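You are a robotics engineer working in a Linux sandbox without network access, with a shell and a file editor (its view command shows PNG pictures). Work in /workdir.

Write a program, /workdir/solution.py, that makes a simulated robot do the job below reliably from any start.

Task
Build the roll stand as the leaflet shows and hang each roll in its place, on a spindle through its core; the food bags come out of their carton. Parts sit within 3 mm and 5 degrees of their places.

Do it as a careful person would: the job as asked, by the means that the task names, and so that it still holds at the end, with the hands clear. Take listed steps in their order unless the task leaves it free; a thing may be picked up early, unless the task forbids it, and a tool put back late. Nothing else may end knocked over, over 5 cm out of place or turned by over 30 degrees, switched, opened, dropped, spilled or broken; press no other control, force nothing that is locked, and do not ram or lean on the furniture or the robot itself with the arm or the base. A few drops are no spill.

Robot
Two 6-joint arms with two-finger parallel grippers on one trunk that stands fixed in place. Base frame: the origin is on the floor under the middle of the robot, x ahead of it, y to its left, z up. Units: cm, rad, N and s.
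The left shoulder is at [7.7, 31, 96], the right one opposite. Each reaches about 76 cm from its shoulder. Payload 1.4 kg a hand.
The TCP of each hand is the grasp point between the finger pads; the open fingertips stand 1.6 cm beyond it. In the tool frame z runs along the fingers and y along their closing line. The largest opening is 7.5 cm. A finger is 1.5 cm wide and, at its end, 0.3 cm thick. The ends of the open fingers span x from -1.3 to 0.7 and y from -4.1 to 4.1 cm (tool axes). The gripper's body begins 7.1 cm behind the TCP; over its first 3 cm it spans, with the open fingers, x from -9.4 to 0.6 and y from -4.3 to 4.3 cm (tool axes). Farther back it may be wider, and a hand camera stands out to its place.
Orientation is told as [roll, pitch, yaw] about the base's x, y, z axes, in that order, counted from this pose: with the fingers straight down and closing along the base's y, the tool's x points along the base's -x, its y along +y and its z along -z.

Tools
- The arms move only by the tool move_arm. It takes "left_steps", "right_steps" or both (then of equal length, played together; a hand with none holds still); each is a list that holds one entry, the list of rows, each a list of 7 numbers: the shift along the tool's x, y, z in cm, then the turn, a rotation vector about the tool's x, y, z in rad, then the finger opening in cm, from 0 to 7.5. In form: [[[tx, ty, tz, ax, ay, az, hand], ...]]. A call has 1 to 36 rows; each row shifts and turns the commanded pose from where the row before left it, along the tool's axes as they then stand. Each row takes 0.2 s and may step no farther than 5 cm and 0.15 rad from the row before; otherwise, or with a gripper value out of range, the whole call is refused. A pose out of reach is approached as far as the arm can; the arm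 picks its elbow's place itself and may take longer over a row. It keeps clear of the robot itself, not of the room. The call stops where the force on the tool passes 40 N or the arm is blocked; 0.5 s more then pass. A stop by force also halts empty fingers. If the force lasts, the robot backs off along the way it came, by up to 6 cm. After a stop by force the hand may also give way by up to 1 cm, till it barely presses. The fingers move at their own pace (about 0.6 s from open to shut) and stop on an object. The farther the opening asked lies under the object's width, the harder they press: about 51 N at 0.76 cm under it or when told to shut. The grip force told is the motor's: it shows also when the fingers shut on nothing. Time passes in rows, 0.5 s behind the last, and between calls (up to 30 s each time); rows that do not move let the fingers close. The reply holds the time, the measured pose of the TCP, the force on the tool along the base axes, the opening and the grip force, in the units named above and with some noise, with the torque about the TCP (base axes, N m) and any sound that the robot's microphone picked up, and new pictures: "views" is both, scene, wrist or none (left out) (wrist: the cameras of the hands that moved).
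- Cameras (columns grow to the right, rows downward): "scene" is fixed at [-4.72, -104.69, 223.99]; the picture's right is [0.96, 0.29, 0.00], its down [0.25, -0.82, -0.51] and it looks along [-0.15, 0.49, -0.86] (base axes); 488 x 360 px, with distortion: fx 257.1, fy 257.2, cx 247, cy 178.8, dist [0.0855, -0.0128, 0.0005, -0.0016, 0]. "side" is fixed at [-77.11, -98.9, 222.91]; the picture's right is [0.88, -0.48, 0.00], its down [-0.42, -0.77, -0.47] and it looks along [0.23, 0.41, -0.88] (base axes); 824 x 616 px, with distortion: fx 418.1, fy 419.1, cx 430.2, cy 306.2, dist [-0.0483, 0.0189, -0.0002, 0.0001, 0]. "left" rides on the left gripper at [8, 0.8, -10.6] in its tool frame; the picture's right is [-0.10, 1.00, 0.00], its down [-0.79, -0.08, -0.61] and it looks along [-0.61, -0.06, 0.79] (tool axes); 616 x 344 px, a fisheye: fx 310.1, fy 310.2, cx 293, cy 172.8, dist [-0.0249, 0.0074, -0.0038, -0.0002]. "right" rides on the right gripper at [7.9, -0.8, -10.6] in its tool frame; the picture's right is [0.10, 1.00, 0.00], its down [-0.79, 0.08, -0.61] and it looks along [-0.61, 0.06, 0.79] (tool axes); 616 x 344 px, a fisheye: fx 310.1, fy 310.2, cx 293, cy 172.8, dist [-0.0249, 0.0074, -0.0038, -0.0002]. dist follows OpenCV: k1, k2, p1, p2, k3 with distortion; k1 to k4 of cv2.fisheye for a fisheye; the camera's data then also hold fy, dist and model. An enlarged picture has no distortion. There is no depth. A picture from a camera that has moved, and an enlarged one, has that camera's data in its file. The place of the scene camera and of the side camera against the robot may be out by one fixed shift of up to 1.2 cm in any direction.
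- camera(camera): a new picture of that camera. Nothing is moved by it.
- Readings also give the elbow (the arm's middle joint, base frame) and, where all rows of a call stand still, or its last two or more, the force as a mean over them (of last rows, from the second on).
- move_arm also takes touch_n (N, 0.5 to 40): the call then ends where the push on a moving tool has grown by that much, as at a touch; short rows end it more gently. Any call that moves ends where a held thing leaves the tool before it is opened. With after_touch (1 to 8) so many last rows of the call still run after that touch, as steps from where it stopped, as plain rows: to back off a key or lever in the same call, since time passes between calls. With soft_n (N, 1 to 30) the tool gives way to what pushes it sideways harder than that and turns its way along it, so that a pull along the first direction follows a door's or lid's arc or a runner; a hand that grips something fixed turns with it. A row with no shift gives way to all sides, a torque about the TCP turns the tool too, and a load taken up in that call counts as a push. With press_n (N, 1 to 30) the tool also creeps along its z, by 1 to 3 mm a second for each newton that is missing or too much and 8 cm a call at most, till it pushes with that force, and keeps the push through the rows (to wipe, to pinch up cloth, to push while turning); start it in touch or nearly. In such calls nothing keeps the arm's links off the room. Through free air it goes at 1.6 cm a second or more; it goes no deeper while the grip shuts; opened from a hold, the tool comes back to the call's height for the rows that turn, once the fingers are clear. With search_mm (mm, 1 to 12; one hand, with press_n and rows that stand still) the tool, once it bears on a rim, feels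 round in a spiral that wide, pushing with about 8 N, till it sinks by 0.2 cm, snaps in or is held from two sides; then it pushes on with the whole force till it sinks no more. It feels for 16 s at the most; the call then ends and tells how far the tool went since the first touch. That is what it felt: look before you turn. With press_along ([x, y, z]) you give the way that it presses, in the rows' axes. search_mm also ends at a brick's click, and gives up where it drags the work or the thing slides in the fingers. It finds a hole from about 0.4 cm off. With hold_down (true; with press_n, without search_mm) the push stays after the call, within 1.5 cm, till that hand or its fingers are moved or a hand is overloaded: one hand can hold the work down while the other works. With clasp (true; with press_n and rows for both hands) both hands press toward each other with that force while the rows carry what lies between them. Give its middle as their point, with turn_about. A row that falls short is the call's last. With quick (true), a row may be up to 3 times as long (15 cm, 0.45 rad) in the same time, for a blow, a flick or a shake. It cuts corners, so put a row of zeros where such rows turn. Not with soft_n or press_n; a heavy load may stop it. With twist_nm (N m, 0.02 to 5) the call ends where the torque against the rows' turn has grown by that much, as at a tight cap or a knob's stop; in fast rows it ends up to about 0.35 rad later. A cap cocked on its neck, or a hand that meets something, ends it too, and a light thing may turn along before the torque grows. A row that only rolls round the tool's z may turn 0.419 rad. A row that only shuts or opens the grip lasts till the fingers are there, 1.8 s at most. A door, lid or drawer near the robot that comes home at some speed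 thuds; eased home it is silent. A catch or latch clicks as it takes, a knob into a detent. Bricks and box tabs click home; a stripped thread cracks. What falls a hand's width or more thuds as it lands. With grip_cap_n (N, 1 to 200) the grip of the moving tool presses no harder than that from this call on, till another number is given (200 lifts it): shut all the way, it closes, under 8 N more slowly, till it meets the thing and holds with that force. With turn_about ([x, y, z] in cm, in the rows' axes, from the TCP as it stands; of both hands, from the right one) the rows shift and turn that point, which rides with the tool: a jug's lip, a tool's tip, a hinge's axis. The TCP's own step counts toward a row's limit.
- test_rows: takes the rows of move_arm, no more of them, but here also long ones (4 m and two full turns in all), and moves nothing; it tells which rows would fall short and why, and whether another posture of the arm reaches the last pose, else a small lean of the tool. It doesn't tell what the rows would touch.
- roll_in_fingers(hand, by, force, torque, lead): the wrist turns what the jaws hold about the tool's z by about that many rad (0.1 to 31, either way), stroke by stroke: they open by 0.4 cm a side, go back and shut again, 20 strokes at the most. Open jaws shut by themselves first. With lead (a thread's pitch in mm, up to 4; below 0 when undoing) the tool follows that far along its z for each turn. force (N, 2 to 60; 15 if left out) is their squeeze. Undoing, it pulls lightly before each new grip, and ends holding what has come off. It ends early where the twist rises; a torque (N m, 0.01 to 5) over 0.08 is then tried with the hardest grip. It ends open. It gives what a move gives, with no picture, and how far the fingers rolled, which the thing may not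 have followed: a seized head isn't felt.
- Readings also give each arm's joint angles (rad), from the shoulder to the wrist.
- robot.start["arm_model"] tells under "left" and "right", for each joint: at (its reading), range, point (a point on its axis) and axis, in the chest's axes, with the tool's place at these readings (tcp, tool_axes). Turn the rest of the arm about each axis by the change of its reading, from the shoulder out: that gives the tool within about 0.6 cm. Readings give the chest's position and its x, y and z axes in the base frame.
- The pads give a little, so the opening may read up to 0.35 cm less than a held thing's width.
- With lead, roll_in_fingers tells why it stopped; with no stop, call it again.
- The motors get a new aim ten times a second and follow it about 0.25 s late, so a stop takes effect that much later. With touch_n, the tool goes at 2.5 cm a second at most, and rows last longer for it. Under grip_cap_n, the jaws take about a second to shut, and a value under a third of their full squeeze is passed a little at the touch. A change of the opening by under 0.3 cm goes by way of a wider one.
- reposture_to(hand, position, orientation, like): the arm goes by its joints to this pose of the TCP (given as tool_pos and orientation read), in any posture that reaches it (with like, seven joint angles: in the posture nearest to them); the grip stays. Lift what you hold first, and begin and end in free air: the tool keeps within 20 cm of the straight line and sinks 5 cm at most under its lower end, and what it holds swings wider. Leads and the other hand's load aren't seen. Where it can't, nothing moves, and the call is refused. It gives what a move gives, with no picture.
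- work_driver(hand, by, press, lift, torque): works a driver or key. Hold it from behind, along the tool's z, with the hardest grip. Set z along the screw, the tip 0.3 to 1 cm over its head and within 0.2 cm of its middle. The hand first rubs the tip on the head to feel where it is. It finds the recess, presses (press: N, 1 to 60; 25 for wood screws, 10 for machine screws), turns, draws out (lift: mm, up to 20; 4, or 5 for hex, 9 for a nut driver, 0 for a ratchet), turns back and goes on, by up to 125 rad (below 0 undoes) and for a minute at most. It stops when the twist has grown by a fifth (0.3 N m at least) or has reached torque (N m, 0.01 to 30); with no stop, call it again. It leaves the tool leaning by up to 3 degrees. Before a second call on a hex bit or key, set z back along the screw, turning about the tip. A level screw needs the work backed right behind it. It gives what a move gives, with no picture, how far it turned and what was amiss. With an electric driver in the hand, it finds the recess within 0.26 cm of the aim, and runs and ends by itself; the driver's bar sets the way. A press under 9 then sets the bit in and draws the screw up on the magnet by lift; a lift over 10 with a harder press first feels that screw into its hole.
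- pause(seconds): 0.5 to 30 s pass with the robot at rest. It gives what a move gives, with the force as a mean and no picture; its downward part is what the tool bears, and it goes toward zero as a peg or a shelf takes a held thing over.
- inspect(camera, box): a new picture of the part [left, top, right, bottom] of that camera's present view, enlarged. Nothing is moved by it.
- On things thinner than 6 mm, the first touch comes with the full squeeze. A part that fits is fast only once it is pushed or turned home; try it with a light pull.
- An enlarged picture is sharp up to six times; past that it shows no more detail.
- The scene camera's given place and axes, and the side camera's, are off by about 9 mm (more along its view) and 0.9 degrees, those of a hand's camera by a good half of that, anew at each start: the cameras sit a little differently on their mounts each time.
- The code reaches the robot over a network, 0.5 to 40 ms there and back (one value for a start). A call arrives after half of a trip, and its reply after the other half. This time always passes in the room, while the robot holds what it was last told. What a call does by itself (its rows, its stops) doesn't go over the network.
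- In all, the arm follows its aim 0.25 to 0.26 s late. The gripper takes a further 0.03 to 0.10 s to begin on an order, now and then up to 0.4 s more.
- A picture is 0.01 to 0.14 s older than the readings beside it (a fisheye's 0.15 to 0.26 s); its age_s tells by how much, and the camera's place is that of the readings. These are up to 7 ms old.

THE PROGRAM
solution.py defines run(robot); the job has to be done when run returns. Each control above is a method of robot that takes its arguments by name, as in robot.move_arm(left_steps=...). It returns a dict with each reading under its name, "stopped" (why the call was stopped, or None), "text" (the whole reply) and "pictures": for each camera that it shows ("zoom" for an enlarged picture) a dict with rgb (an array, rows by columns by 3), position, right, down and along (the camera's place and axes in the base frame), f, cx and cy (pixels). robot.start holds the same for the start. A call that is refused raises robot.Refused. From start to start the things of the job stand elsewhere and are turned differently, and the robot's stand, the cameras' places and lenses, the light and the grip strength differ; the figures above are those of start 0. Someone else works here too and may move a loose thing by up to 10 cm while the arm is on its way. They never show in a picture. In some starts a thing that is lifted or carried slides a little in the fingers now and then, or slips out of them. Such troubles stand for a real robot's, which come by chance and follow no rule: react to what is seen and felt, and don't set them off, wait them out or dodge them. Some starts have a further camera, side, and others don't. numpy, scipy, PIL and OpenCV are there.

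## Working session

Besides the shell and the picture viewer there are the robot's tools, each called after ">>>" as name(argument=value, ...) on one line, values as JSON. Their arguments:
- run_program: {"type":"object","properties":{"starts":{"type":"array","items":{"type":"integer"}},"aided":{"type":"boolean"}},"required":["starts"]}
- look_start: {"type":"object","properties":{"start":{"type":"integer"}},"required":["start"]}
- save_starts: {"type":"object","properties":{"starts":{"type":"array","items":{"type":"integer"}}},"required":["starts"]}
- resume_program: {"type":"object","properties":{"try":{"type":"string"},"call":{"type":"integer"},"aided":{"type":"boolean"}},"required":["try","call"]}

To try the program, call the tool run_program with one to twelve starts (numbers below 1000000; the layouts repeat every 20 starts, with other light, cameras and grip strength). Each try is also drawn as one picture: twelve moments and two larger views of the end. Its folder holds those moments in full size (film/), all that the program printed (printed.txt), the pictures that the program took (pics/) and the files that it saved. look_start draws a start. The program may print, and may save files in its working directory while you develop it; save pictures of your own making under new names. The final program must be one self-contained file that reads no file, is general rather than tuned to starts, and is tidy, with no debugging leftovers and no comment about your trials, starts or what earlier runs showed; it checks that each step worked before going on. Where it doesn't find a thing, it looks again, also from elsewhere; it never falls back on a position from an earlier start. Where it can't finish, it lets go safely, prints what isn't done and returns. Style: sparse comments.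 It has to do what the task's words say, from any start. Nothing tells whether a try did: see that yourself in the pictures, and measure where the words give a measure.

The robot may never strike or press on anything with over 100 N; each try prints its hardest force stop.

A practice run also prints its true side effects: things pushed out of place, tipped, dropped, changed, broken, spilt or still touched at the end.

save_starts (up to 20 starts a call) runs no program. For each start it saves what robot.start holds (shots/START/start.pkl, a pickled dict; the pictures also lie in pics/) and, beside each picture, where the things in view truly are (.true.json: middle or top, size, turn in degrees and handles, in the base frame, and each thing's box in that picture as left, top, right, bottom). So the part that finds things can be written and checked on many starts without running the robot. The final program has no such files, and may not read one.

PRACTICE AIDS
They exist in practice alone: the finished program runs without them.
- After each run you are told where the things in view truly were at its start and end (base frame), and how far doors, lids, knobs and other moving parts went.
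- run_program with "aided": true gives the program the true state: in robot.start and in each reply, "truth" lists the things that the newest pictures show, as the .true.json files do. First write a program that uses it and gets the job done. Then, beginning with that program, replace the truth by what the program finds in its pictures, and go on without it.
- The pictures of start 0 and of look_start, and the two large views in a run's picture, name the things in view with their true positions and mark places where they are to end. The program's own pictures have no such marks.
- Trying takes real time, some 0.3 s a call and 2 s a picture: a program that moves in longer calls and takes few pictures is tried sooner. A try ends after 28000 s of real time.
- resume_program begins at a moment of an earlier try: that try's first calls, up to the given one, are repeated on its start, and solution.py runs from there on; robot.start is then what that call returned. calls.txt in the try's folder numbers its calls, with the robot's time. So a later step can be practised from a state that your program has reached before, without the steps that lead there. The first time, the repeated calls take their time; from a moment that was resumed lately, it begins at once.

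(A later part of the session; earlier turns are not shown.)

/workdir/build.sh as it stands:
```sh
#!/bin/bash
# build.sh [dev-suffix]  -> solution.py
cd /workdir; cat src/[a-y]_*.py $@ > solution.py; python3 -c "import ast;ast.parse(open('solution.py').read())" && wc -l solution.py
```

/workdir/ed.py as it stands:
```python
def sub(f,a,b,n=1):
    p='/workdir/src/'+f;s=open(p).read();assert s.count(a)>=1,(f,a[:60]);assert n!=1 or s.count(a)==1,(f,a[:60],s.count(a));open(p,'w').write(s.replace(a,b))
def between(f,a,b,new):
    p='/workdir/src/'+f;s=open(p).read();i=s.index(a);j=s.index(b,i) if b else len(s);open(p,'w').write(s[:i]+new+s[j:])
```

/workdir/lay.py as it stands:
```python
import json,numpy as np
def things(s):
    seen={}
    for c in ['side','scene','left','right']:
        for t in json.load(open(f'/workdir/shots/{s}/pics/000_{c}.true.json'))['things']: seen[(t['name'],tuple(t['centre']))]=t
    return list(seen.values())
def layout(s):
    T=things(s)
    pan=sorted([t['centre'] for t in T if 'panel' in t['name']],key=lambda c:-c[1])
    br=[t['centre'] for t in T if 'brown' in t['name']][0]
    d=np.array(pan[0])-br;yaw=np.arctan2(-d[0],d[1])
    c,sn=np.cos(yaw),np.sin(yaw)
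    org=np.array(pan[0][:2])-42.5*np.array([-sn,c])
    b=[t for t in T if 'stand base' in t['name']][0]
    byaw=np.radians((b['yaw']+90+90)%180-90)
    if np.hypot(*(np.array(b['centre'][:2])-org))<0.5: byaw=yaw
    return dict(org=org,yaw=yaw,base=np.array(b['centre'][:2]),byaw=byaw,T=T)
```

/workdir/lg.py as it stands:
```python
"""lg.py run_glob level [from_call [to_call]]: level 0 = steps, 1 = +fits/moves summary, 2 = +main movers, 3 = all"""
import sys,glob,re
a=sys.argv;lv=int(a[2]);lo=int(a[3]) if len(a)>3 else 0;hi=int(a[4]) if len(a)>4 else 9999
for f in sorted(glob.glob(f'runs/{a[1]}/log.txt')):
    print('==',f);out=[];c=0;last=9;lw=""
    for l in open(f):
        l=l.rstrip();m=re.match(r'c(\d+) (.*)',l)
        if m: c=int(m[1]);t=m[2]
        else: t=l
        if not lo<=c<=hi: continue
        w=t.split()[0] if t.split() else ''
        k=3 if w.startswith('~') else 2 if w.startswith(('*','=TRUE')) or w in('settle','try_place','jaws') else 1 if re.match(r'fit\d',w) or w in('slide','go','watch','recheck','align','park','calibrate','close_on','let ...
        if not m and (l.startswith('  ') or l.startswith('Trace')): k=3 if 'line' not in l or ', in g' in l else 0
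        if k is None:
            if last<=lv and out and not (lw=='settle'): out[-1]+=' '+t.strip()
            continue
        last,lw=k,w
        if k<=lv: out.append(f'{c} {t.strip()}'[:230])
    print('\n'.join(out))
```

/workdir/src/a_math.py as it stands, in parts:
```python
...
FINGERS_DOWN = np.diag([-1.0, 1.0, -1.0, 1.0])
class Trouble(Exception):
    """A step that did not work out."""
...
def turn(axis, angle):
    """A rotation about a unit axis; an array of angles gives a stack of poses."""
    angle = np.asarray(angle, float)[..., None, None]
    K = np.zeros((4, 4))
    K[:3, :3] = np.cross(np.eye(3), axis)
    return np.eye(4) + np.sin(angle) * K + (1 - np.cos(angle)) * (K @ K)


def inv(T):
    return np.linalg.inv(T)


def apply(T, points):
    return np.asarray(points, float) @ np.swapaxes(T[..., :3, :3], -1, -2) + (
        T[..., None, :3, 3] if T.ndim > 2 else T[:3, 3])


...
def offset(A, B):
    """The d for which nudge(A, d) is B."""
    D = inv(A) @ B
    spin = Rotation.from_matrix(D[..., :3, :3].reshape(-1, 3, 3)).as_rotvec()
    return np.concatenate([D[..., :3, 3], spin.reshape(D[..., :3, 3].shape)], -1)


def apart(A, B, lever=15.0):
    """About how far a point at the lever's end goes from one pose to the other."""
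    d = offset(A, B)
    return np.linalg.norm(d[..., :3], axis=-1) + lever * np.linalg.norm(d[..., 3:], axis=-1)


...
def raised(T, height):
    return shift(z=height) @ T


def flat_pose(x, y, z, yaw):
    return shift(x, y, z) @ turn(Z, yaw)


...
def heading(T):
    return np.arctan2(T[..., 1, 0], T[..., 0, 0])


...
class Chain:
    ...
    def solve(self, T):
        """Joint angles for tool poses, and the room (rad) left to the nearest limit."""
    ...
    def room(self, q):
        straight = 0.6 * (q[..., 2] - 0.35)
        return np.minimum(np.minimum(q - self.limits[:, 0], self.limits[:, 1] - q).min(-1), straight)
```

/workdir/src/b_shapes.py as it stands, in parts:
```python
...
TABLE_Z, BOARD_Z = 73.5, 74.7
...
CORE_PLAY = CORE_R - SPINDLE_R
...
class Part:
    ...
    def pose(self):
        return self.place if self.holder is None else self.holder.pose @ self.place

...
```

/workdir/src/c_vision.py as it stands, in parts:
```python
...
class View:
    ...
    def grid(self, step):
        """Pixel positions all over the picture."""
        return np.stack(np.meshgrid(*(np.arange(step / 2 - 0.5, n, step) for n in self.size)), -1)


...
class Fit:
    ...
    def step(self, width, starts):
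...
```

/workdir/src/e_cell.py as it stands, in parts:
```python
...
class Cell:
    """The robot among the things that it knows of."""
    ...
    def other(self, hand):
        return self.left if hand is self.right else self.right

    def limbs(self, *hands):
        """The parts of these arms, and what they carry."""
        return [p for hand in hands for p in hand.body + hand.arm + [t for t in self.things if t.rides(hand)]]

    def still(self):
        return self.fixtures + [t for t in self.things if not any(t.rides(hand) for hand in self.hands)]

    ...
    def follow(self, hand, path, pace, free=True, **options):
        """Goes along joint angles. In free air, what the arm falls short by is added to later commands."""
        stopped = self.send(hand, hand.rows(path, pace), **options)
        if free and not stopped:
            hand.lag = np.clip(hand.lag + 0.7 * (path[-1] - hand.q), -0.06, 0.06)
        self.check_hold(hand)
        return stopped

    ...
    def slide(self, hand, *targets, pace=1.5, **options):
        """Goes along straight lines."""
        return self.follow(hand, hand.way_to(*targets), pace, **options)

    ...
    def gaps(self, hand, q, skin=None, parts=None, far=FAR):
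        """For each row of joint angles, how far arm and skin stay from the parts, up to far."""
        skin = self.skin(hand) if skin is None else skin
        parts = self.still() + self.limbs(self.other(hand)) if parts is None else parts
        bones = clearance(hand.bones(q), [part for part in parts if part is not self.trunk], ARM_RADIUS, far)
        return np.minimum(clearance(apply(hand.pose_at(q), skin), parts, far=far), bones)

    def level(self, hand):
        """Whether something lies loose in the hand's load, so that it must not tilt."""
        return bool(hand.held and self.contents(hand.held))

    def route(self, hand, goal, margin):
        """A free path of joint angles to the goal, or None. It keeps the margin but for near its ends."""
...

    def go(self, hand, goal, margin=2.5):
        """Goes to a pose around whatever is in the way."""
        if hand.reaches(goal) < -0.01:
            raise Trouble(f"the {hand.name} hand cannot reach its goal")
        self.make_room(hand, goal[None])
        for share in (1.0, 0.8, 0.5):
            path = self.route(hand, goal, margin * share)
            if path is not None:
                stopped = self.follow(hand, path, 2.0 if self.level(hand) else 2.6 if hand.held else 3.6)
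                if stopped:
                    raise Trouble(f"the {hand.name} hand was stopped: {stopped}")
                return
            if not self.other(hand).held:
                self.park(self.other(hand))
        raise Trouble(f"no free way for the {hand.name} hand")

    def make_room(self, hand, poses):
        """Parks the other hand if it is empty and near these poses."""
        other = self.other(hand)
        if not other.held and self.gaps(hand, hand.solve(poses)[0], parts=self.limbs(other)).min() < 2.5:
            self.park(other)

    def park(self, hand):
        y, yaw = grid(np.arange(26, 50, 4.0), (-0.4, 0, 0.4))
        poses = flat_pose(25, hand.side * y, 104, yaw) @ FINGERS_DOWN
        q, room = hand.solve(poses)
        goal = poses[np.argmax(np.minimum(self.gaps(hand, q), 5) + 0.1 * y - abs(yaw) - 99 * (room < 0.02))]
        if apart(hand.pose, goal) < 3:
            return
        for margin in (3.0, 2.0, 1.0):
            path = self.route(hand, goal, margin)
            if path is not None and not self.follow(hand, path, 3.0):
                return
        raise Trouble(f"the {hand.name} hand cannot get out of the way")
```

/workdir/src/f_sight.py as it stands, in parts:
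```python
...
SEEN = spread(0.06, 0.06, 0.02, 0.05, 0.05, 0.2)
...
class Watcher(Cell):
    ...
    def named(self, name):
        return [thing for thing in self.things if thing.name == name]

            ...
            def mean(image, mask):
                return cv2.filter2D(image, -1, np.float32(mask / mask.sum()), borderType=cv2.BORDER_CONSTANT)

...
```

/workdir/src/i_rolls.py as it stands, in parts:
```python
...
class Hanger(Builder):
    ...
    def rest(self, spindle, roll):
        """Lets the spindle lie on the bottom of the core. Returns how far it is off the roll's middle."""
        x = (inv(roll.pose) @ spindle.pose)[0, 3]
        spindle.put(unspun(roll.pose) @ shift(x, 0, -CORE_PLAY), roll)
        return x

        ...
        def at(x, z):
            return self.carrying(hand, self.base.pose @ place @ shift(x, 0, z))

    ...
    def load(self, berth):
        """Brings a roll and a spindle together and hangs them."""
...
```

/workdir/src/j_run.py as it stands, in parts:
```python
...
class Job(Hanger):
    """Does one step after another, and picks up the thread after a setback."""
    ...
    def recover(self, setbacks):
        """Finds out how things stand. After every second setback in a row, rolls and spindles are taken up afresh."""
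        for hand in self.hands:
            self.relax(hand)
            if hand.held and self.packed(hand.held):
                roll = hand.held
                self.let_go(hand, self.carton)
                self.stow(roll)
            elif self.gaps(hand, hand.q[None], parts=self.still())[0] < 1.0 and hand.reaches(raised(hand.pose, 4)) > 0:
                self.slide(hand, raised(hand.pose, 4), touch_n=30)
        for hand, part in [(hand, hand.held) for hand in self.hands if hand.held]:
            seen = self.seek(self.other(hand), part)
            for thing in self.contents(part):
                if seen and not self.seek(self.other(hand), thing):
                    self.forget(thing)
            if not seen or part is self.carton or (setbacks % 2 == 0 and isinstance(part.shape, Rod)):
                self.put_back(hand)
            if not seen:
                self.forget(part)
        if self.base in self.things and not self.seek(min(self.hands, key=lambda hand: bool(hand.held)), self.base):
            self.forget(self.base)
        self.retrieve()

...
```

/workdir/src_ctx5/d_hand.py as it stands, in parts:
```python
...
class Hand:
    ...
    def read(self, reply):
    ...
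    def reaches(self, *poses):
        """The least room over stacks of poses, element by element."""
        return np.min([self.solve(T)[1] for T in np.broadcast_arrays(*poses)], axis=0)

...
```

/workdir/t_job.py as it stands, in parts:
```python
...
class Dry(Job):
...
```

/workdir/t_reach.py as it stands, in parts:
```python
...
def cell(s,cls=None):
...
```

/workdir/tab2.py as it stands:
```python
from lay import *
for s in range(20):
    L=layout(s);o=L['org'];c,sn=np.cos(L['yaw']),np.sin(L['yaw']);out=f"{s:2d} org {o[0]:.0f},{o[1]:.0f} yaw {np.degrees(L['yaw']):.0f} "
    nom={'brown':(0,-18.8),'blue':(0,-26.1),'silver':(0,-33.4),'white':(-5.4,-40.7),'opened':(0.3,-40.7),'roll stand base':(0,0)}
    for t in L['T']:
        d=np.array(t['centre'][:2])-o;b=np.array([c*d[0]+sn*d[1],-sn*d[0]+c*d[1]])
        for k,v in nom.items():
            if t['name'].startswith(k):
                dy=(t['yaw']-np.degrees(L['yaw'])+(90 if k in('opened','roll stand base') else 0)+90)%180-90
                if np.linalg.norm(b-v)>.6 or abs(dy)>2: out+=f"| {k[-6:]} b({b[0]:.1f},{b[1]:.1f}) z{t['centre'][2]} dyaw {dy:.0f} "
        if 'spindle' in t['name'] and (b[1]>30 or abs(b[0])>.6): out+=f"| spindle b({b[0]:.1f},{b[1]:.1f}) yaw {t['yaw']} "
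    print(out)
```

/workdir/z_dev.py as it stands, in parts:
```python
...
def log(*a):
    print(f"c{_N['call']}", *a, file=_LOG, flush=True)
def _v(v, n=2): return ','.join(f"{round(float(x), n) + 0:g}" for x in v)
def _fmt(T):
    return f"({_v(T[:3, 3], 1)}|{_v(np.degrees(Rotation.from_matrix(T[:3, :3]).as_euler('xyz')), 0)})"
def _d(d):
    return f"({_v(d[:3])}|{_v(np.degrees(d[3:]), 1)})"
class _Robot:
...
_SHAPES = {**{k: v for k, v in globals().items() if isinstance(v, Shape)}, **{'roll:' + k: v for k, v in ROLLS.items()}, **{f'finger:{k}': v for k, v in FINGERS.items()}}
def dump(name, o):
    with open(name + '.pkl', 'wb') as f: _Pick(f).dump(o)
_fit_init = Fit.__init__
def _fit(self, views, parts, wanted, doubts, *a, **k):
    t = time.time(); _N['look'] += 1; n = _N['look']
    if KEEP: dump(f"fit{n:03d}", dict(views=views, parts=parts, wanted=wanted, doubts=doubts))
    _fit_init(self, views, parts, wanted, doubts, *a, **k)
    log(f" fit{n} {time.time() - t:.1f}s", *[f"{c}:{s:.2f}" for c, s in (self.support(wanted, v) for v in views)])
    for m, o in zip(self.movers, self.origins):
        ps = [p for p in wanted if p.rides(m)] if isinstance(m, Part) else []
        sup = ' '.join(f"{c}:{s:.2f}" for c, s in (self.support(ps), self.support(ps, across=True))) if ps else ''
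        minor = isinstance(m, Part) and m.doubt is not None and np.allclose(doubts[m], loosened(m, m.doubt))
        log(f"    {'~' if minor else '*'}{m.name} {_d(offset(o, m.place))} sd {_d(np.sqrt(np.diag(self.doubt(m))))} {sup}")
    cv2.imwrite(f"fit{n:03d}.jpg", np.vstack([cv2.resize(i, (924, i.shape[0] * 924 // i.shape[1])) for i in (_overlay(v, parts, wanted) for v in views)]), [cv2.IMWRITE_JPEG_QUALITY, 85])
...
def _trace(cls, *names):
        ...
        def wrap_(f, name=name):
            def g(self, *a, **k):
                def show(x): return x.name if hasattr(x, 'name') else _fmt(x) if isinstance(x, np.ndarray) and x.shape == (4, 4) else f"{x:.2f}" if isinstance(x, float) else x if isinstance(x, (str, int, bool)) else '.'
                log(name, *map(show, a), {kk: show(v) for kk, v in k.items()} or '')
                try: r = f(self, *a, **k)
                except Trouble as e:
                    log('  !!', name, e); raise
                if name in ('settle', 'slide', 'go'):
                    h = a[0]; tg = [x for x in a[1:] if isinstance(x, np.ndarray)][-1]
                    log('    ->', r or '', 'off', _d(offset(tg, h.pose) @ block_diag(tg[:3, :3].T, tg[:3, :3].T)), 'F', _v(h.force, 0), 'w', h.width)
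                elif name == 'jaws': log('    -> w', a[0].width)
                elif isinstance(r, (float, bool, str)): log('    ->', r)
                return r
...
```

```bash
cd /workdir && python3 tab2.py && python3 -c "
import json
d=json.load(open('shots/0/pics/000_side.true.json')) if __import__('os').path.exists('shots/0/pics/000_side.true.json') else None
print(json.dumps(d)[:1500])"; ls shots/0 shots/0/pics; ls runs | tail -8; du -sh runs
```

```text
 0 org 56,0 yaw 0 
 1 org 43,6 yaw 3 | silver b(-4.7,-33.4) z76.5 dyaw -1 
 2 org 47,-8 yaw 3 | spindle b(1.0,50.6) yaw 2.0 
 3 org 52,2 yaw 2 
 4 org 43,-1 yaw 2 | white b(-9.0,-48.7) z75.5 dyaw -11 
 5 org 46,2 yaw -1 | d base b(-0.3,2.6) z76.1 dyaw -1 
 6 org 46,8 yaw 0 | white b(-11.0,-52.3) z75.5 dyaw -7 
 7 org 52,-14 yaw 1 | white b(-8.0,-50.3) z75.6 dyaw 1 
 8 org 48,-3 yaw -2 | white b(-2.4,-51.5) z75.6 dyaw -8 
 9 org 35,11 yaw 0 | blue b(7.3,-25.9) z76.5 dyaw 1 
10 org 41,-13 yaw -0 | white b(-14.9,-39.5) z76.7 dyaw 88 | blue b(4.5,-26.5) z76.5 dyaw 10 
11 org 51,11 yaw -2 | white b(-4.8,-51.5) z75.5 dyaw -13 
12 org 46,12 yaw -2 | silver b(7.3,-33.8) z76.5 dyaw -0 
13 org 52,2 yaw 2 | white b(-8.1,-51.9) z75.5 dyaw -7 
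14 org 47,-5 yaw -1 | d base b(-3.1,0.7) z76.1 dyaw -1 | silver b(-4.3,-33.3) z76.5 dyaw 1 
15 org 51,-7 yaw 3 | d base b(-3.6,0.9) z76.1 dyaw -89 | spindle b(7.9,51.8) yaw 165.0 
16 org 45,-2 yaw -0 | blue b(-2.9,-30.9) z76.5 dyaw -16 | silver b(-4.1,-51.6) z75.3 dyaw -10 
17 org 54,0 yaw -0 | white b(1.0,-47.9) z75.5 dyaw 5 | blue b(6.4,-26.4) z76.5 dyaw 0 | silver b(-6.5,-33.1) z76.5 dyaw 6 
18 org 51,3 yaw 3 
19 org 34,-5 yaw -0 | white b(-14.6,-41.3) z76.7 dyaw -86 | silver b(-0.6,-48.1) z75.3 dyaw -5 
{"time_s": 0.0, "things": [{"name": "roll stand base", "centre": [55.5, 0.2, 76.1], "size": [26.2, 29.6, 2.8], "yaw": -90.0, "tilt": 0, "foot_top_z": [74.7, 77.5], "box": [536, 149, 619, 200]}, {"name": "slotted side panel", "centre": [55.3, 42.7, 80.9], "size": [28.0, 1.0, 11.8], "yaw": 0.0, "tilt": 0, "foot_top_z": [75.0, 86.8], "box": [503, 89, 554, 127]}, {"name": "notched tie rail", "centre": [55.3, 35.1, 77.1], "size": [26.0, 0.8, 3.2], "yaw": 0.0, "tilt": 0, "foot_top_z": [75.5, 78.7], "box": [513, 111, 557, 135]}, {"name": "slotted side panel", "centre": [55.3, 38.9, 80.9], "size": [28.0, 1.0, 11.8], "yaw": 0.0, "tilt": 0, "foot_top_z": [75.0, 86.8], "box": [507, 93, 559, 131]}, {"name": "notched tie rail", "centre": [55.4, 31.3, 77.1], "size": [26.0, 0.8, 3.2], "yaw": 0.0, "tilt": 0, "foot_top_z": [75.5, 78.7], "box": [518, 116, 562, 139]}, {"name": "roll spindle", "centre": [55.4, 28.0, 76.5], "size": [26.2, 1.2, 1.2], "yaw": 0.0, "tilt": 9, "foot_top_z": [75.8, 77.2], "box": [521, 123, 565, 142]}, {"name": "white food bag roll", "centre": [50.2, -40.6, 77.0], "size": [20.0, 4.0, 4.0], "yaw": 0.0, "tilt": 0, "foot_top_z": [74.9, 79.0], "box": [604, 230, 623, 245]}, {"name": "roll spindle", "centre": [55.4, 24.7, 76.5], "size": [26.2, 1.2, 1.2], "yaw": 0.0, "tilt":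 9, "foot_top_z": [75.8, 77.2], "box": [525, 127, 569, 146]}, {"name": "blue cling film roll", "centre": [55.7, -25.9, 76.5], "size": [20.0, 3.6, 3.6], "yaw": 0.0, "tilt": 0, "foot_top_z": [74.7, 78.3], "bo
shots/0:
pics
start.pkl

shots/0/pics:
000_left.json
000_left.png
000_left.true.json
000_right.json
000_right.png
000_right.true.json
000_scene.json
000_scene.png
000_scene.true.json
000_side.json
000_side.png
000_side.true.json
018_start3
019_start3
020_start1
020_start3
021_start0
021_start1
021_start3
021_start4
1.4G	runs
```

```bash
cd /workdir && cat > t_park.py <<'E'
from t_job import *
n=int(sys.argv[1])
c=cell(n,Dry);c.o=[];c.gw={};c.rows=c.calls=c.looks=0;c.carton=c.named('carton')[0]
for x in c.things[8:]: x.doubt=SEEN
def rt(s,hand,goal,margin):
    r=Cell.route(s,hand,goal,margin)
    if r is None:
        ends=np.array([hand.q,hand.solve(goal)[0]])
        print('FAIL',hand.name,margin,hand.pose[:3,3],hand.pose[:3,2],goal[:3,3],'q',ends,'room',hand.chain.room(ends),'gaps',s.gaps(hand,ends))
        for p in s.still()+s.limbs(s.other(hand)):
            g=s.gaps(hand,ends,parts=[p])
            if g.min()<3: print('   ',p.name,g)
        print('  other',s.other(hand).pose[:3,3])
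    return r
Dry.route=rt
try:
    while c.step(): pass
except Trouble as e: print(e)
print(c.o)
E
OMP_NUM_THREADS=1 python3 t_park.py 8 > v/a.txt & OMP_NUM_THREADS=1 python3 t_park.py 19 > v/b.txt; wait; cat v/a.txt v/b.txt
```

```text
FAIL right 3.0 [57.05 -3.05 86.34] [ 1.   -0.03  0.  ] [ 25. -46. 104.] q [[ 0.74  1.12  1.68 -1.23  2.34 -1.57]
 [-0.6   0.07  1.52  1.56  1.57 -0.6 ]] room [ 0.3  -0.02] gaps [0.69 7.5 ]
    panel [1.01 7.5 ]
    panel [0.69 7.5 ]
    rail [1.16 7.5 ]
  other [48.58 27.69 81.25]
FAIL right 2.0 [57.05 -3.05 86.34] [ 1.   -0.03  0.  ] [ 25. -46. 104.] q [[ 0.74  1.12  1.68 -1.23  2.34 -1.57]
 [-0.6   0.07  1.52  1.56  1.57 -0.6 ]] room [ 0.3  -0.02] gaps [0.69 7.5 ]
    panel [1.01 7.5 ]
    panel [0.69 7.5 ]
    rail [1.16 7.5 ]
  other [48.58 27.69 81.25]
FAIL right 1.0 [57.05 -3.05 86.34] [ 1.   -0.03  0.  ] [ 25. -46. 104.] q [[ 0.74  1.12  1.68 -1.23  2.34 -1.57]
 [-0.6   0.07  1.52  1.56  1.57 -0.6 ]] room [ 0.3  -0.02] gaps [0.69 7.5 ]
    panel [1.01 7.5 ]
    panel [0.69 7.5 ]
    rail [1.16 7.5 ]
  other [48.58 27.69 81.25]
the right hand cannot get out of the way
['L:pa(-5 l0.7)', 'L:pa(1 l0.3)', 'L:ra(4 l0.2)', 'R:ra(1 l-0.0H)', 'L:ra(0 l0.2)']
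the spindle of the white roll does not settle in its slots
['L:pa(1 l0.6)', 'L:pa(1 l0.3)', 'L:ra(0 l0.5)', 'L:ra(0 l0.2)', 'R:sp(4 l-0.2)', 'L:sp(-12 l0.5)', 'R:si(-3 l0.0)', 'off0.0', 'R:sp(-4 l0.2)', 'L:sp(-12 l0.6)', 'R:br(-3 l0.2)', 'off0.0', 'R:sp(0 l0.7)', 'L:sp(-12 l0.6)', 'R:bl(-3 l0.2)', 'off0.0', 'R:sp(-2 l0.3)', 'L:sp(-12 l0.7)', 'R:wh(-0 l-0.0)', 'off0.7']
```

```bash
cd /workdir && grep -n "def hang" -A48 src_ctx5/i_*.py | sed -n 18,50p; python3 lg.py 021_start1 1 | grep -n "hang" | head; python3 lg.py 021_start1 2 | awk '/hang right/{n++} n==1' | head -70
```

```text
144-        self.rest(spindle, roll)
145-        doubts = {roll: in_fingers(roll), spindle: IN_CORE, self.base: NUDGED}
146-        self.align(hand, raised(place, clear + 1.2), 0.4, doubts)
147-        for _ in range(5):
148-            off = self.rest(spindle, roll)
149-            x = np.clip(-off, -0.45, 0.45)
150-            if offset(self.base.pose @ place, roll.pose)[2] > clear:
151-                self.settle(hand, at(x, clear + 0.6), 0.15, way=-0.5 * Z)
152-            else:
153-                self.settle(hand, at(x, 2 * CORE_PLAY + 0.4), 0.1, 3, way=-0.4 * Z)
154-            self.slide(hand, at(x, CORE_PLAY), pace=0.5, free=False)
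155-            off += offset(self.base.pose @ place, roll.pose)[0]
156-            spindle.put(self.base.pose @ place @ shift(off, 0, CORE_PLAY), self.base)
157-            shown = self.recheck([hand, observer], {roll: 0.3 * in_fingers(roll), spindle: IN_SLOTS, self.base: 4 * SEEN})
158-            ends = apply(inv(self.base.pose @ place) @ spindle.pose, [(-GROOVE_Y, 0, 0), (GROOVE_Y, 0, 0)]) - (0, 0, CORE_PLAY)
159-            seated = shown and np.abs(ends[:, 1:]).max() < 0.55
160-            if seated and abs(ends[:, 0].mean()) < 0.14:
161-                break
162-            self.slide(hand, raised(hand.pose, CORE_PLAY + 0.5 if seated else clear + 0.5), pace=0.6, free=False)
163-            if not seated:
164-                self.rest(spindle, roll)
165-                self.align(hand, raised(place, clear + 1.2), 0.3, doubts)
166-        else:
167-            self.rest(spindle, roll)
168-            self.slide(hand, raised(hand.pose, clear + 1))
169-            raise Trouble(f"the spindle of the {berth.label} does not settle in its slots")
170-        self.settle(hand, at(0, 0.4), 0.08, 2, way=-0.4 * Z)
171-        self.slide(hand, at(0, 0.05), pace=0.3, free=False)
172-        self.let_go(hand, self.base)
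173-        roll.place = place @ shift(offset(place, roll.place)[0])
174-        spindle.place = place @ shift(offset(place, spindle.place)[0], 0, CORE_PLAY)
175-        berth.part, self.axles[berth], roll.doubt, spindle.doubt = roll, spindle, None, None
251:169 hang right silver
317:237 hang right brown
366:280 !! hang the spindle of the brown roll does not settle in its slots
372:280 File "solution.py", line 1958, in hang
377:280 hang right brown
467:374 hang right blue
169 hang right silver
169 go right (51.5,2.7,91.4|-167,23,-82) ->  off (-0.11,-0.17,-0.24|-0.2,0.4,0.3) F -5,-4,-3 w 3.52
170 watch left . {'span': '.', 'steep': '0.60', 'avoid': '.'}
170 go left (37.2,9.2,99.5|-159,3,-128) ->  off (0.06,-0.23,0|0.2,-0.1,0.1) F -1,1,0 w 4.66
171 align right (8.4,0,15.1|0,0,90) 0.40 .
171 settle right (51.5,2.7,90.1|-167,23,-82) 0.40 14
174 recheck . .
175 fit76 1.0s 403:0.89 649:0.94
175 *right (0,-0.11,0.1|0.1,0.1,-0.1) sd (0.05,0.06,0.05|0.1,0.1,0.1)
175 *left (0.06,0,-0.04|0,0,0.1) sd (0.05,0.07,0.05|0.1,0.1,0.1)
175 *base (-0.04,-0.01,0.01|-0.1,0.1,0.1) sd (0.05,0.04,0.04|0.1,0.1,0.1) 647:0.94 192:0.96
175 *silver (-0.02,0.03,-0.02|0,0,-0.2) sd (0.04,0.03,0.05|0,0.2,0.2) 127:0.69 61:0.79
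175 =TRUE silver (8.5,-0.2,14.5) tilt 34 err (-0.1,0,0.1|0.2)
175 =TRUE spindle (8.2,-0.2,13.9) tilt 40 err (0,0,-0.1|0.1)
175 =TRUE base (0.1,0,1.4) tilt 0 err (-0.1,-0.1,0|-0.2) -> True
175 settle right (51.6,2.8,89.5|-167,22,-82) 0.15 {'way': '.'}
176 slide right (51.6,2.8,85.8|-167,22,-82) {'pace': '0.50', 'free': False} ->  off (0.27,-0.02,0.39|0.3,-0.6,0.1) F 0,0,-1 w 3.52
177 recheck . .
178 fit77 1.1s 422:0.90 600:0.92
178 *right (-0.16,0.06,0.02|-0.1,0.1,-0.1) sd (0.03,0.04,0.04|0.1,0.1,0.1)
178 *left (0.01,-0.02,0|0,-0.1,0) sd (0.04,0.05,0.04|0.1,0.1,0.1)
178 *spindle (0.17,-0.09,-0.01|0,-0.1,-0.1) sd (0.1,0.07,0.12|0,0.6,0.4) 18:0.83 11:0.82
178 *base (0,-0.02,0|0,0,-0.1) sd (0.04,0.03,0.03|0.1,0.1,0.1) 657:0.93 192:0.93
178 *silver (0,0.01,0.01|0,0,0) sd (0.05,0.03,0.06|0,0.3,0.2) 87:0.63 33:0.84
178 =TRUE silver (8.6,0.1,11.1) tilt 35 err (-0.1,0,0.1|-0.0)
178 =TRUE spindle (8.5,0.1,10.7) tilt 15 err (0,-0.1,0|-0.3)
178 =TRUE base (0.1,0,1.4) tilt 0 err (-0.1,-0.1,0|-0.2) -> True
178 settle right (51.6,2.7,85.5|-167,23,-82) 0.08 2 {'way': '.'}
183 slide right (51.6,2.7,85.1|-167,23,-82) {'pace': '0.30', 'free': False} ->  off (0.16,-0.07,0.19|0.2,-0.1,-0.4) F 10,6,0 w 3.52
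184 RELEASE silver (8.59,-0.08,10.35|0.1,-0.2,89.6) F 10,6,0
184 let_go right base
185 jaws right 4.50 {'grip_cap_n': 200} -> w 4.5
186 slide right (50.8,2.6,90.2|-167,23,-83) {'touch_n': 22} ->  off (0.43,0.04,0.83|1.1,-0.9,-0.2) F 0,-1,-2 w 4.5
187 STEP t=440
187 load brown
187 take right brown (-3,0,0.3|180,23,180)
187 jaws right 7.50 -> w 7.5
188 go right (41.1,-12.3,83.3|180,23,-177) ->  off (0.04,0.12,0.1|0.4,-0.4,0.2) F -5,-4,0 w 7.5
189 settle right (41,-12.3,82.3|180,23,-177) 0.50
190 confirm right brown
190 recheck . .
191 fit78 0.5s 527:0.87
191 *right (-0.02,-0.07,-0.01|0,0.1,0.1) sd (0.06,0.05,0.04|0.1,0.1,0.1)
191 *brown (-0.2,0.03,0.09|0,0.2,-0.2) sd (0.23,0.05,0.07|0,0.4,0.2) 58:1.00 13:1.00
191 =TRUE brown (0,-18.8,2.2) tilt 0 err (-0.3,-0.1,0.2|-0.3) -> True -> True
191 jaws right 6.80 -> w 6.77
192 settle right (40.9,-12.3,81.6|180,23,-177) 0.25
193 slide right (40.8,-12.3,77.5|180,23,-177) {'touch_n': 22} ->  off (0.08,0.2,0|0,-0.1,0) F -1,-1,0 w 6.77
194 settle right (40.8,-12.3,77.4|180,23,-177) 0.20 5 {'way': '.'}
195 jaws right 0 {'grip_cap_n': 35} -> w 4.28
196 lift right
196 slide right (40.8,-12.3,80.2|-180,23,-177) {'touch_n': 30} ->  off (-0.45,-0.27,-0.58|-0.7,1.2,0) F 0,0,-3 w 4.28
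197 take left spindle (-6.1,0,0.4|180,34,180)
197 jaws left 7.50 -> w 7.42
198 go left (35.6,30.8,81.4|-180,34,-177) ->  off (-0.24,-0.13,0.05|-0.1,0.2,0.2) F 3,-1,1 w 7.42
199 settle left (35.6,30.8,80.4|-180,34,-177) 0.50
200 confirm left spindle
200 recheck . .
201 fit79 0.5s 376:0.88
201 *left (0.04,0.04,-0.04|-0.1,0.1,-0.1) sd (0.06,0.02,0.05|0.1,0.1,0.1)
201 *spindle (0,-0.01,-0.04|0,0,-0.2) sd (0.35,0.02,0.1|0,0.5,0.2) 43:1.00 0:0.00
201 =TRUE spindle (0,24.5,1.8) tilt 15 err (0,0,0|-0.3) -> True -> True
201 jaws left 2.70 -> w 2.71
202 settle left (35.6,30.9,79.6|-180,34,-177) 0.25
203 slide left (35.6,30.9,77|-180,34,-177) {'touch_n': 22} ->  off (0,0.08,0|0.1,0.1,0) F -3,-2,4 w 2.71
204 settle left (35.6,30.9,76.9|-180,34,-177) 0.20 5 {'way': '.'}
204 jaws left 0 {'grip_cap_n': 200} -> w 1.06
205 lift left
205 slide left (35.6,30.9,79.9|180,34,-177) {'touch_n': 30} ->  off (-0.06,-0.02,-0.13|0.1,0.1,-0.1) F -1,0,-2 w 1.06
206 thread brown spindle
```

```bash
cd /workdir && cp -r src src_ctx6 && python3 - <<'E'
from ed import *
sub('i_rolls.py','''            self.rest(spindle, roll)
            self.slide(hand, raised(hand.pose, CORE_PLAY + 0.5 if seated''','''            if seated:
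                self.slide(hand, at(np.clip(ends[:, 0].mean(), -0.45, 0.45), CORE_PLAY), pace=0.4, free=False)
            self.rest(spindle, roll)
            self.slide(hand, raised(hand.pose, CORE_PLAY + 0.5 if seated''')
between('e_cell.py','    def go(self, hand, goal','    def make_room','''    def rise(self, hand, margin):
        """Takes the hand straight up out of a tight place, if that way is free."""
        poses = raised(hand.pose, np.arange(15.0))
        q, room = hand.solve(poses)
        gaps = self.gaps(hand, q, far=margin + 0.1)
        free = np.logical_and.accumulate((gaps > min(gaps[0], 0.7) - 0.35) & (room > min(room[0], 0) - 0.02))
        best = np.argmax(np.where(free, gaps, -np.inf))
        if gaps[best] > gaps[0] + 0.3:
            self.slide(hand, poses[best], touch_n=30)

    def go(self, hand, goal, margin=2.5):
        """Goes to a pose around whatever is in the way."""
        if hand.reaches(goal) < -0.01:
            raise Trouble(f"the {hand.name} hand cannot reach its goal")
        self.make_room(hand, goal[None])
        for share in (1.0, 0.8, 0.5, 0.3):
            path = self.route(hand, goal, margin * share)
            if path is not None:
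                stopped = self.follow(hand, path, 2.0 if self.level(hand) else 2.6 if hand.held else 3.6)
                if stopped:
                    raise Trouble(f"the {hand.name} hand was stopped: {stopped}")
                return
            self.rise(hand, margin)
            if not self.other(hand).held:
                self.park(self.other(hand))
        raise Trouble(f"no free way for the {hand.name} hand")

''')
between('e_cell.py','    def park(self',None,'''    def park(self, hand):
        y, yaw, lean = grid(np.arange(26, 50, 4.0), (-0.4, 0, 0.4), (0, 0.25))
        poses = flat_pose(26, hand.side * y, 104, yaw) @ turn(Y, -lean) @ FINGERS_DOWN
        q, room = hand.solve(poses)
        goal = poses[np.argmax(np.minimum(self.gaps(hand, q), 5) + 0.1 * y - abs(yaw) - lean - 99 * (room < 0.04))]
        if apart(hand.pose, goal) < 3:
            return
        for margin in (3.0, 2.0, 1.5, 1.0):
            path = self.route(hand, goal, margin)
            if path is not None and not self.follow(hand, path, 3.0):
                return
            self.rise(hand, 3.0)
        raise Trouble(f"the {hand.name} hand cannot get out of the way")
''')
sub('j_run.py','''            elif self.gaps(hand, hand.q[None], parts=self.still())[0] < 1.0 and hand.reaches(raised(hand.pose, 4)) > 0:
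                self.slide(hand, raised(hand.pose, 4), touch_n=30)
''','''            self.rise(hand, 1.5)
''')
E
cat > z_run.py <<'E'
_KEY=dict(base='stand base',panel='panel',rail='rail',spindle='spindle',carton='carton',silver='silver',brown='brown',blue='blue',white='white')
def _true_board(T):
    pan=sorted([t['centre'] for t in T if 'panel' in t['name']],key=lambda c:-c[1]);br=[t['centre'] for t in T if 'brown' in t['name']]
    if len(pan)<2 or not br: return None
    d=np.array(pan[0])-br[0];yaw=np.arctan2(-d[0],d[1])
    return flat_pose(*(np.array(pan[0][:2])-42.5*np.array([-np.sin(yaw),np.cos(yaw)])),BOARD_Z,yaw)
def _truth(self,parts,tag='=TRUE'):
    B=_TRUTH.get('board')
    if B is None or 'now' not in _TRUTH: return
    for p in parts:
        if not isinstance(p,Part): continue
        mid=apply(inv(self.board.pose)@p.pose,(p.shape.low+p.shape.high)/2)
        c=[(apply(inv(B),t['centre']),t) for t in _TRUTH['now'] if _KEY.get(p.name,'?') in t['name'] and not (p.name=='white' and 'carton' in t['name'])]
        if c:
            v,t=min(c,key=lambda a:np.linalg.norm(a[0]-mid))
            dy=(np.degrees(heading(inv(self.board.pose)@p.pose))-t['yaw']+np.degrees(heading(B))+45)%90-45
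            bad=np.linalg.norm(mid-v)>(1.5 if p.name=='carton' else 0.7) or (abs(dy)>3 and abs(p.pose[2,0])<0.5 and abs(p.pose[2,1])<0.2)
            log(f"    {'WRONG' if bad and tag=='=SEEN' else tag} {p.name} ({_v(v,1)}) tilt {t['tilt']} h {t['foot_top_z'][1]-t['foot_top_z'][0]:.1f} err ({_v(mid-v,1)}|{dy:.1f})")
def _after(name,fn):
    old=getattr(Job,name)
    def g(self,*a,**k):
        r=old(self,*a,**k);fn(self,r,*a,**k);return r
    setattr(Job,name,g)
def _before(name,fn):
    old=getattr(Job,name)
    def g(self,*a,**k):
        fn(self,*a,**k);return old(self,*a,**k)
    setattr(Job,name,g)
_after('recheck',lambda s,r,hands,doubts,views=None:_truth(s,list(doubts)+[t for t in s.limbs(*s.hands) if t in s.things and t not in doubts],'=SEEN' if r else '=TRUE'))
_after('find',lambda s,r,part,g:(log('FOUND' if r else 'NOTFOUND',part.name,_fmt(part.place)),_truth(s,[part],'=SEEN')))
_before('let_go',lambda s,hand,holder:log('RELEASE',hand.held.name,_d(offset(np.eye(4),inv(holder.pose)@hand.held.pose)),'F',_v(hand.force,0)))
_before('take',lambda s,hand,part,g:log('TAKE',hand.name,part.name,f"x{-g[0,3]*np.sign(g[0,0]):.1f} z{g[2,3]:.1f} l{np.arcsin(-g[0,2]*np.sign(g[0,0])):.1f} s{np.arcsin(g[2,1]):.1f}"))
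def _dump(s,what):
    keep,s.recent=s.recent,[];dump(f"step{_N['call']:03d}",dict(cell=s,truth=_TRUTH,n=_N));s.recent=keep;log(what,f"t={_N['t']:.0f}")
_before('step',lambda s:_dump(s,'STEP'))
_before('recover',lambda s,n:_dump(s,f'RECOVER {n}'))
_rel=Job.relocate
def _r(s,part,views,bias):
    p=part.place;dump(f"reloc{_N['call']:03d}",dict(cell=s,part=part,views=views,truth=_TRUTH));_rel(s,part,views,bias);log('RELOCATE',part.name,_d(offset(p,part.place)))
Job.relocate=_r
_det=Job.detect
def _dd(s,part,views,guesses):
    if s.base is not None and (_N['call']>25 or len(views)>4): dump(f"det{_N['call']:03d}{part.name}",dict(cell=s,part=part,views=views,guesses=guesses,truth=_TRUTH))
    return _det(s,part,views,guesses)
Job.detect=_dd
_print=print
def print(*a):
    log('PRINT',*a)
    if str(a[0]).startswith('Setback'): log(traceback.format_exc())
    _print(_N['call'],*a)
KEEP=False
class _Un(pickle.Unpickler):
    def persistent_load(s,k): return None if k=='robot' else globals()[k[6:]] if k.startswith('class:') else _SHAPES.get(k)
RESUME=None
#RESUME#
_run=run
def run(robot):
    global Job
    r=_Robot(robot)
    if RESUME:
        d=_Un(open(RESUME,'rb')).load();c=d['cell'];c.robot=r;c.recent=[];_TRUTH.update(d['truth']);_N.update(d['n'])
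        _J=Job;Job=lambda r:c
    elif 'truth' in robot.start:
        tr=robot.start['truth'];_TRUTH['board']=_true_board(tr['things'] if isinstance(tr,dict) else tr)
    try: _run(r)
    except Exception as e: log(traceback.format_exc());_print('CRASH',_N['call'],repr(e))
    _print(_N['call'],_N['t'],round(time.time()-_T0))
E
python3 - <<'E'
s=open('/workdir/z_dev.py').read()
i=s.index("_trace(Job,")
s=s[:i]+'''_trace(Job,'go','park','calibrate','find_board','watch','slide','settle','jaws','find','scan','try_place','let_go','insert','align','fill','recheck','rise',
       'lift','put_down','put_back','show','line_up','run_in','thread','centre','hang','unpack','move_carton','load','enter','audit','seek','sight','forget')
'''
s=s.replace("x.name if hasattr(x, 'name')","x.label if hasattr(x, 'label') else x.name if hasattr(x, 'name')")
s=s.replace("""    _fit_init(self, views, parts, wanted, doubts, *a, **k)
""","""    _fit_init(self, views, parts, wanted, doubts, *a, **k)
    if any(m.name == 'camera' and m.holder is None for m in doubts): _N['look'] -= 1; return
""")
s=s.replace("""                elif isinstance(r, (float, bool, str)): log('    ->', r)""","""                elif isinstance(r, (float, bool, str, int, np.bool_)): log('    ->', round(r, 2) if isinstance(r, float) else r, *([_fmt(a[0].place)] if name == 'try_place' else []))""")
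open('/workdir/z_dev.py','w').write(s)
s=open('/workdir/lg.py').read()
s=s.replace("('*','=TRUE')","('*','=TRUE','=SEEN')").replace("'let_go','scan')","'let_go','scan','rise','sight','lift','show','seek')")
open('/workdir/lg.py','w').write(s)
E
./build.sh && ./dry.sh 8 17 18 19 11 14
```

```text
2370 solution.py
8 L:pa(-5 l.7) L:pa(1 l.3) L:ra(4 l.2) R:ra(1 l0H) L:ra(0 l.2) R:si(-2 l.2) L:sp(-12 l.6) R:br(-3 l.4) L:sp(-12 l.6) R:bl(-3 l.4) L:sp(-12 l.6) R:wh(-3 l.2) L:sp(-12 l.7) | rows 1787 calls 230 looks 53 24s
17 L:pa(-5 l.8) L:pa(1 l.4) L:ra(4 l.3) R:ra(1 l0H) L:ra(0 l.2) R:si(-3 l.4) L:sp(-12 l.6) R:br(-3 l.4) L:sp(-12 l.6) R:bl(-3 l.4) L:sp(-12 l.6) R:wh(-3 l.2) L:sp(-12 l.7) | rows 1779 calls 228 looks 53 16s
18 L:pa(-5 l.6) L:pa(1 l.3) L:ra(4 l.1) R:ra(1 l0H) L:ra(0 l.2) R:si(-1 l.4) L:sp(-12 l.6) R:br(-3 l.4) L:sp(-12 l.6) R:bl(-3 l.4) L:sp(-12 l.6) R:wh(-8 l.4) R:wh(-5 l.0) L:sp(-12 l.7) | rows 1907 calls 243 looks 56 21s
19 L:pa(1 l.6) L:pa(1 l.3) L:ra(0 l.5) L:ra(0 l.2) R:sp(4 l-0.2) L:sp(-12 l.5) R:si(-3 l.0) R:sp(-4 l.2) L:sp(-12 l.6) R:br(-3 l.2) R:sp(0 l.7) L:sp(-12 l.6) R:bl(-3 l.2) R:sp(-2 l.3) L:sp(-12 l.7) R:wh(-0 l0) off0.7 | rows 2082 calls 269 looks 57 31s
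11 L:pa(1 l.5) L:pa(1 l.4) 
   !! Trouble('no hand can bring the rear rail to its place') step:52 fill:163 | rows 215 calls 32 looks 8 5s
14 L:pa(-5 l.6) L:pa(1 l.3) L:ra(-6 l.6) R:ra(-4 l.8) L:ra(0 l.2) R:si(-5 l.4) L:sp(-12 l.6) R:br(-3 l.5) L:sp(-12 l.6) R:bl(-3 l.4) L:sp(-12 l.6) R:ca(-2 l.2) put[  0. -41.],12 R:wh(-8 l.4) R:wh(-3 l.3) L:sp(-12 l.6) | rows 1838 calls 256 looks 58 23sTraceback (most recent call last):
  File "<stdin>", line 2, in <module>
ValueError: substring not found
```

```bash
cd /workdir && python3 - <<'E'
s=open('/workdir/z_dev.py').read()
s=s+'''_trace(Job,'go','park','calibrate','find_board','watch','slide','settle','jaws','find','scan','try_place','let_go','insert','align','fill','recheck','rise',
       'lift','put_down','put_back','show','line_up','run_in','thread','centre','hang','unpack','move_carton','load','enter','audit','seek','sight','forget')
'''
s=s.replace("x.name if hasattr(x, 'name')","x.label if hasattr(x, 'label') else x.name if hasattr(x, 'name')")
s=s.replace("""    _fit_init(self, views, parts, wanted, doubts, *a, **k)
""","""    _fit_init(self, views, parts, wanted, doubts, *a, **k)
    if any(m.name == 'camera' and m.holder is None for m in doubts): _N['look'] -= 1; return
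""")
s=s.replace("""                elif isinstance(r, (float, bool, str)): log('    ->', r)""","""                elif isinstance(r, (float, bool, str, int, np.bool_)): log('    ->', round(r, 2) if isinstance(r, float) else r, *([_fmt(a[0].place)] if name == 'try_place' else []))""")
open('/workdir/z_dev.py','w').write(s)
s=open('/workdir/lg.py').read()
s=s.replace("('*','=TRUE')","('*','=TRUE','=SEEN')").replace("'let_go','scan')","'let_go','scan','rise','sight','lift','show','seek')")
open('/workdir/lg.py','w').write(s)
E
./build.sh z_dev.py z_run.py && python3 -c "import solution"; df -h . | tail -1; du -sh runs/021_start0/* | sort -h | tail -3
```

```text
2518 solution.py
/dev/vda        252G  2.9G   79G   4% /
3.6M	runs/021_start0/step300.pkl
3.6M	runs/021_start0/step329.pkl
28M	runs/021_start0/pics
```

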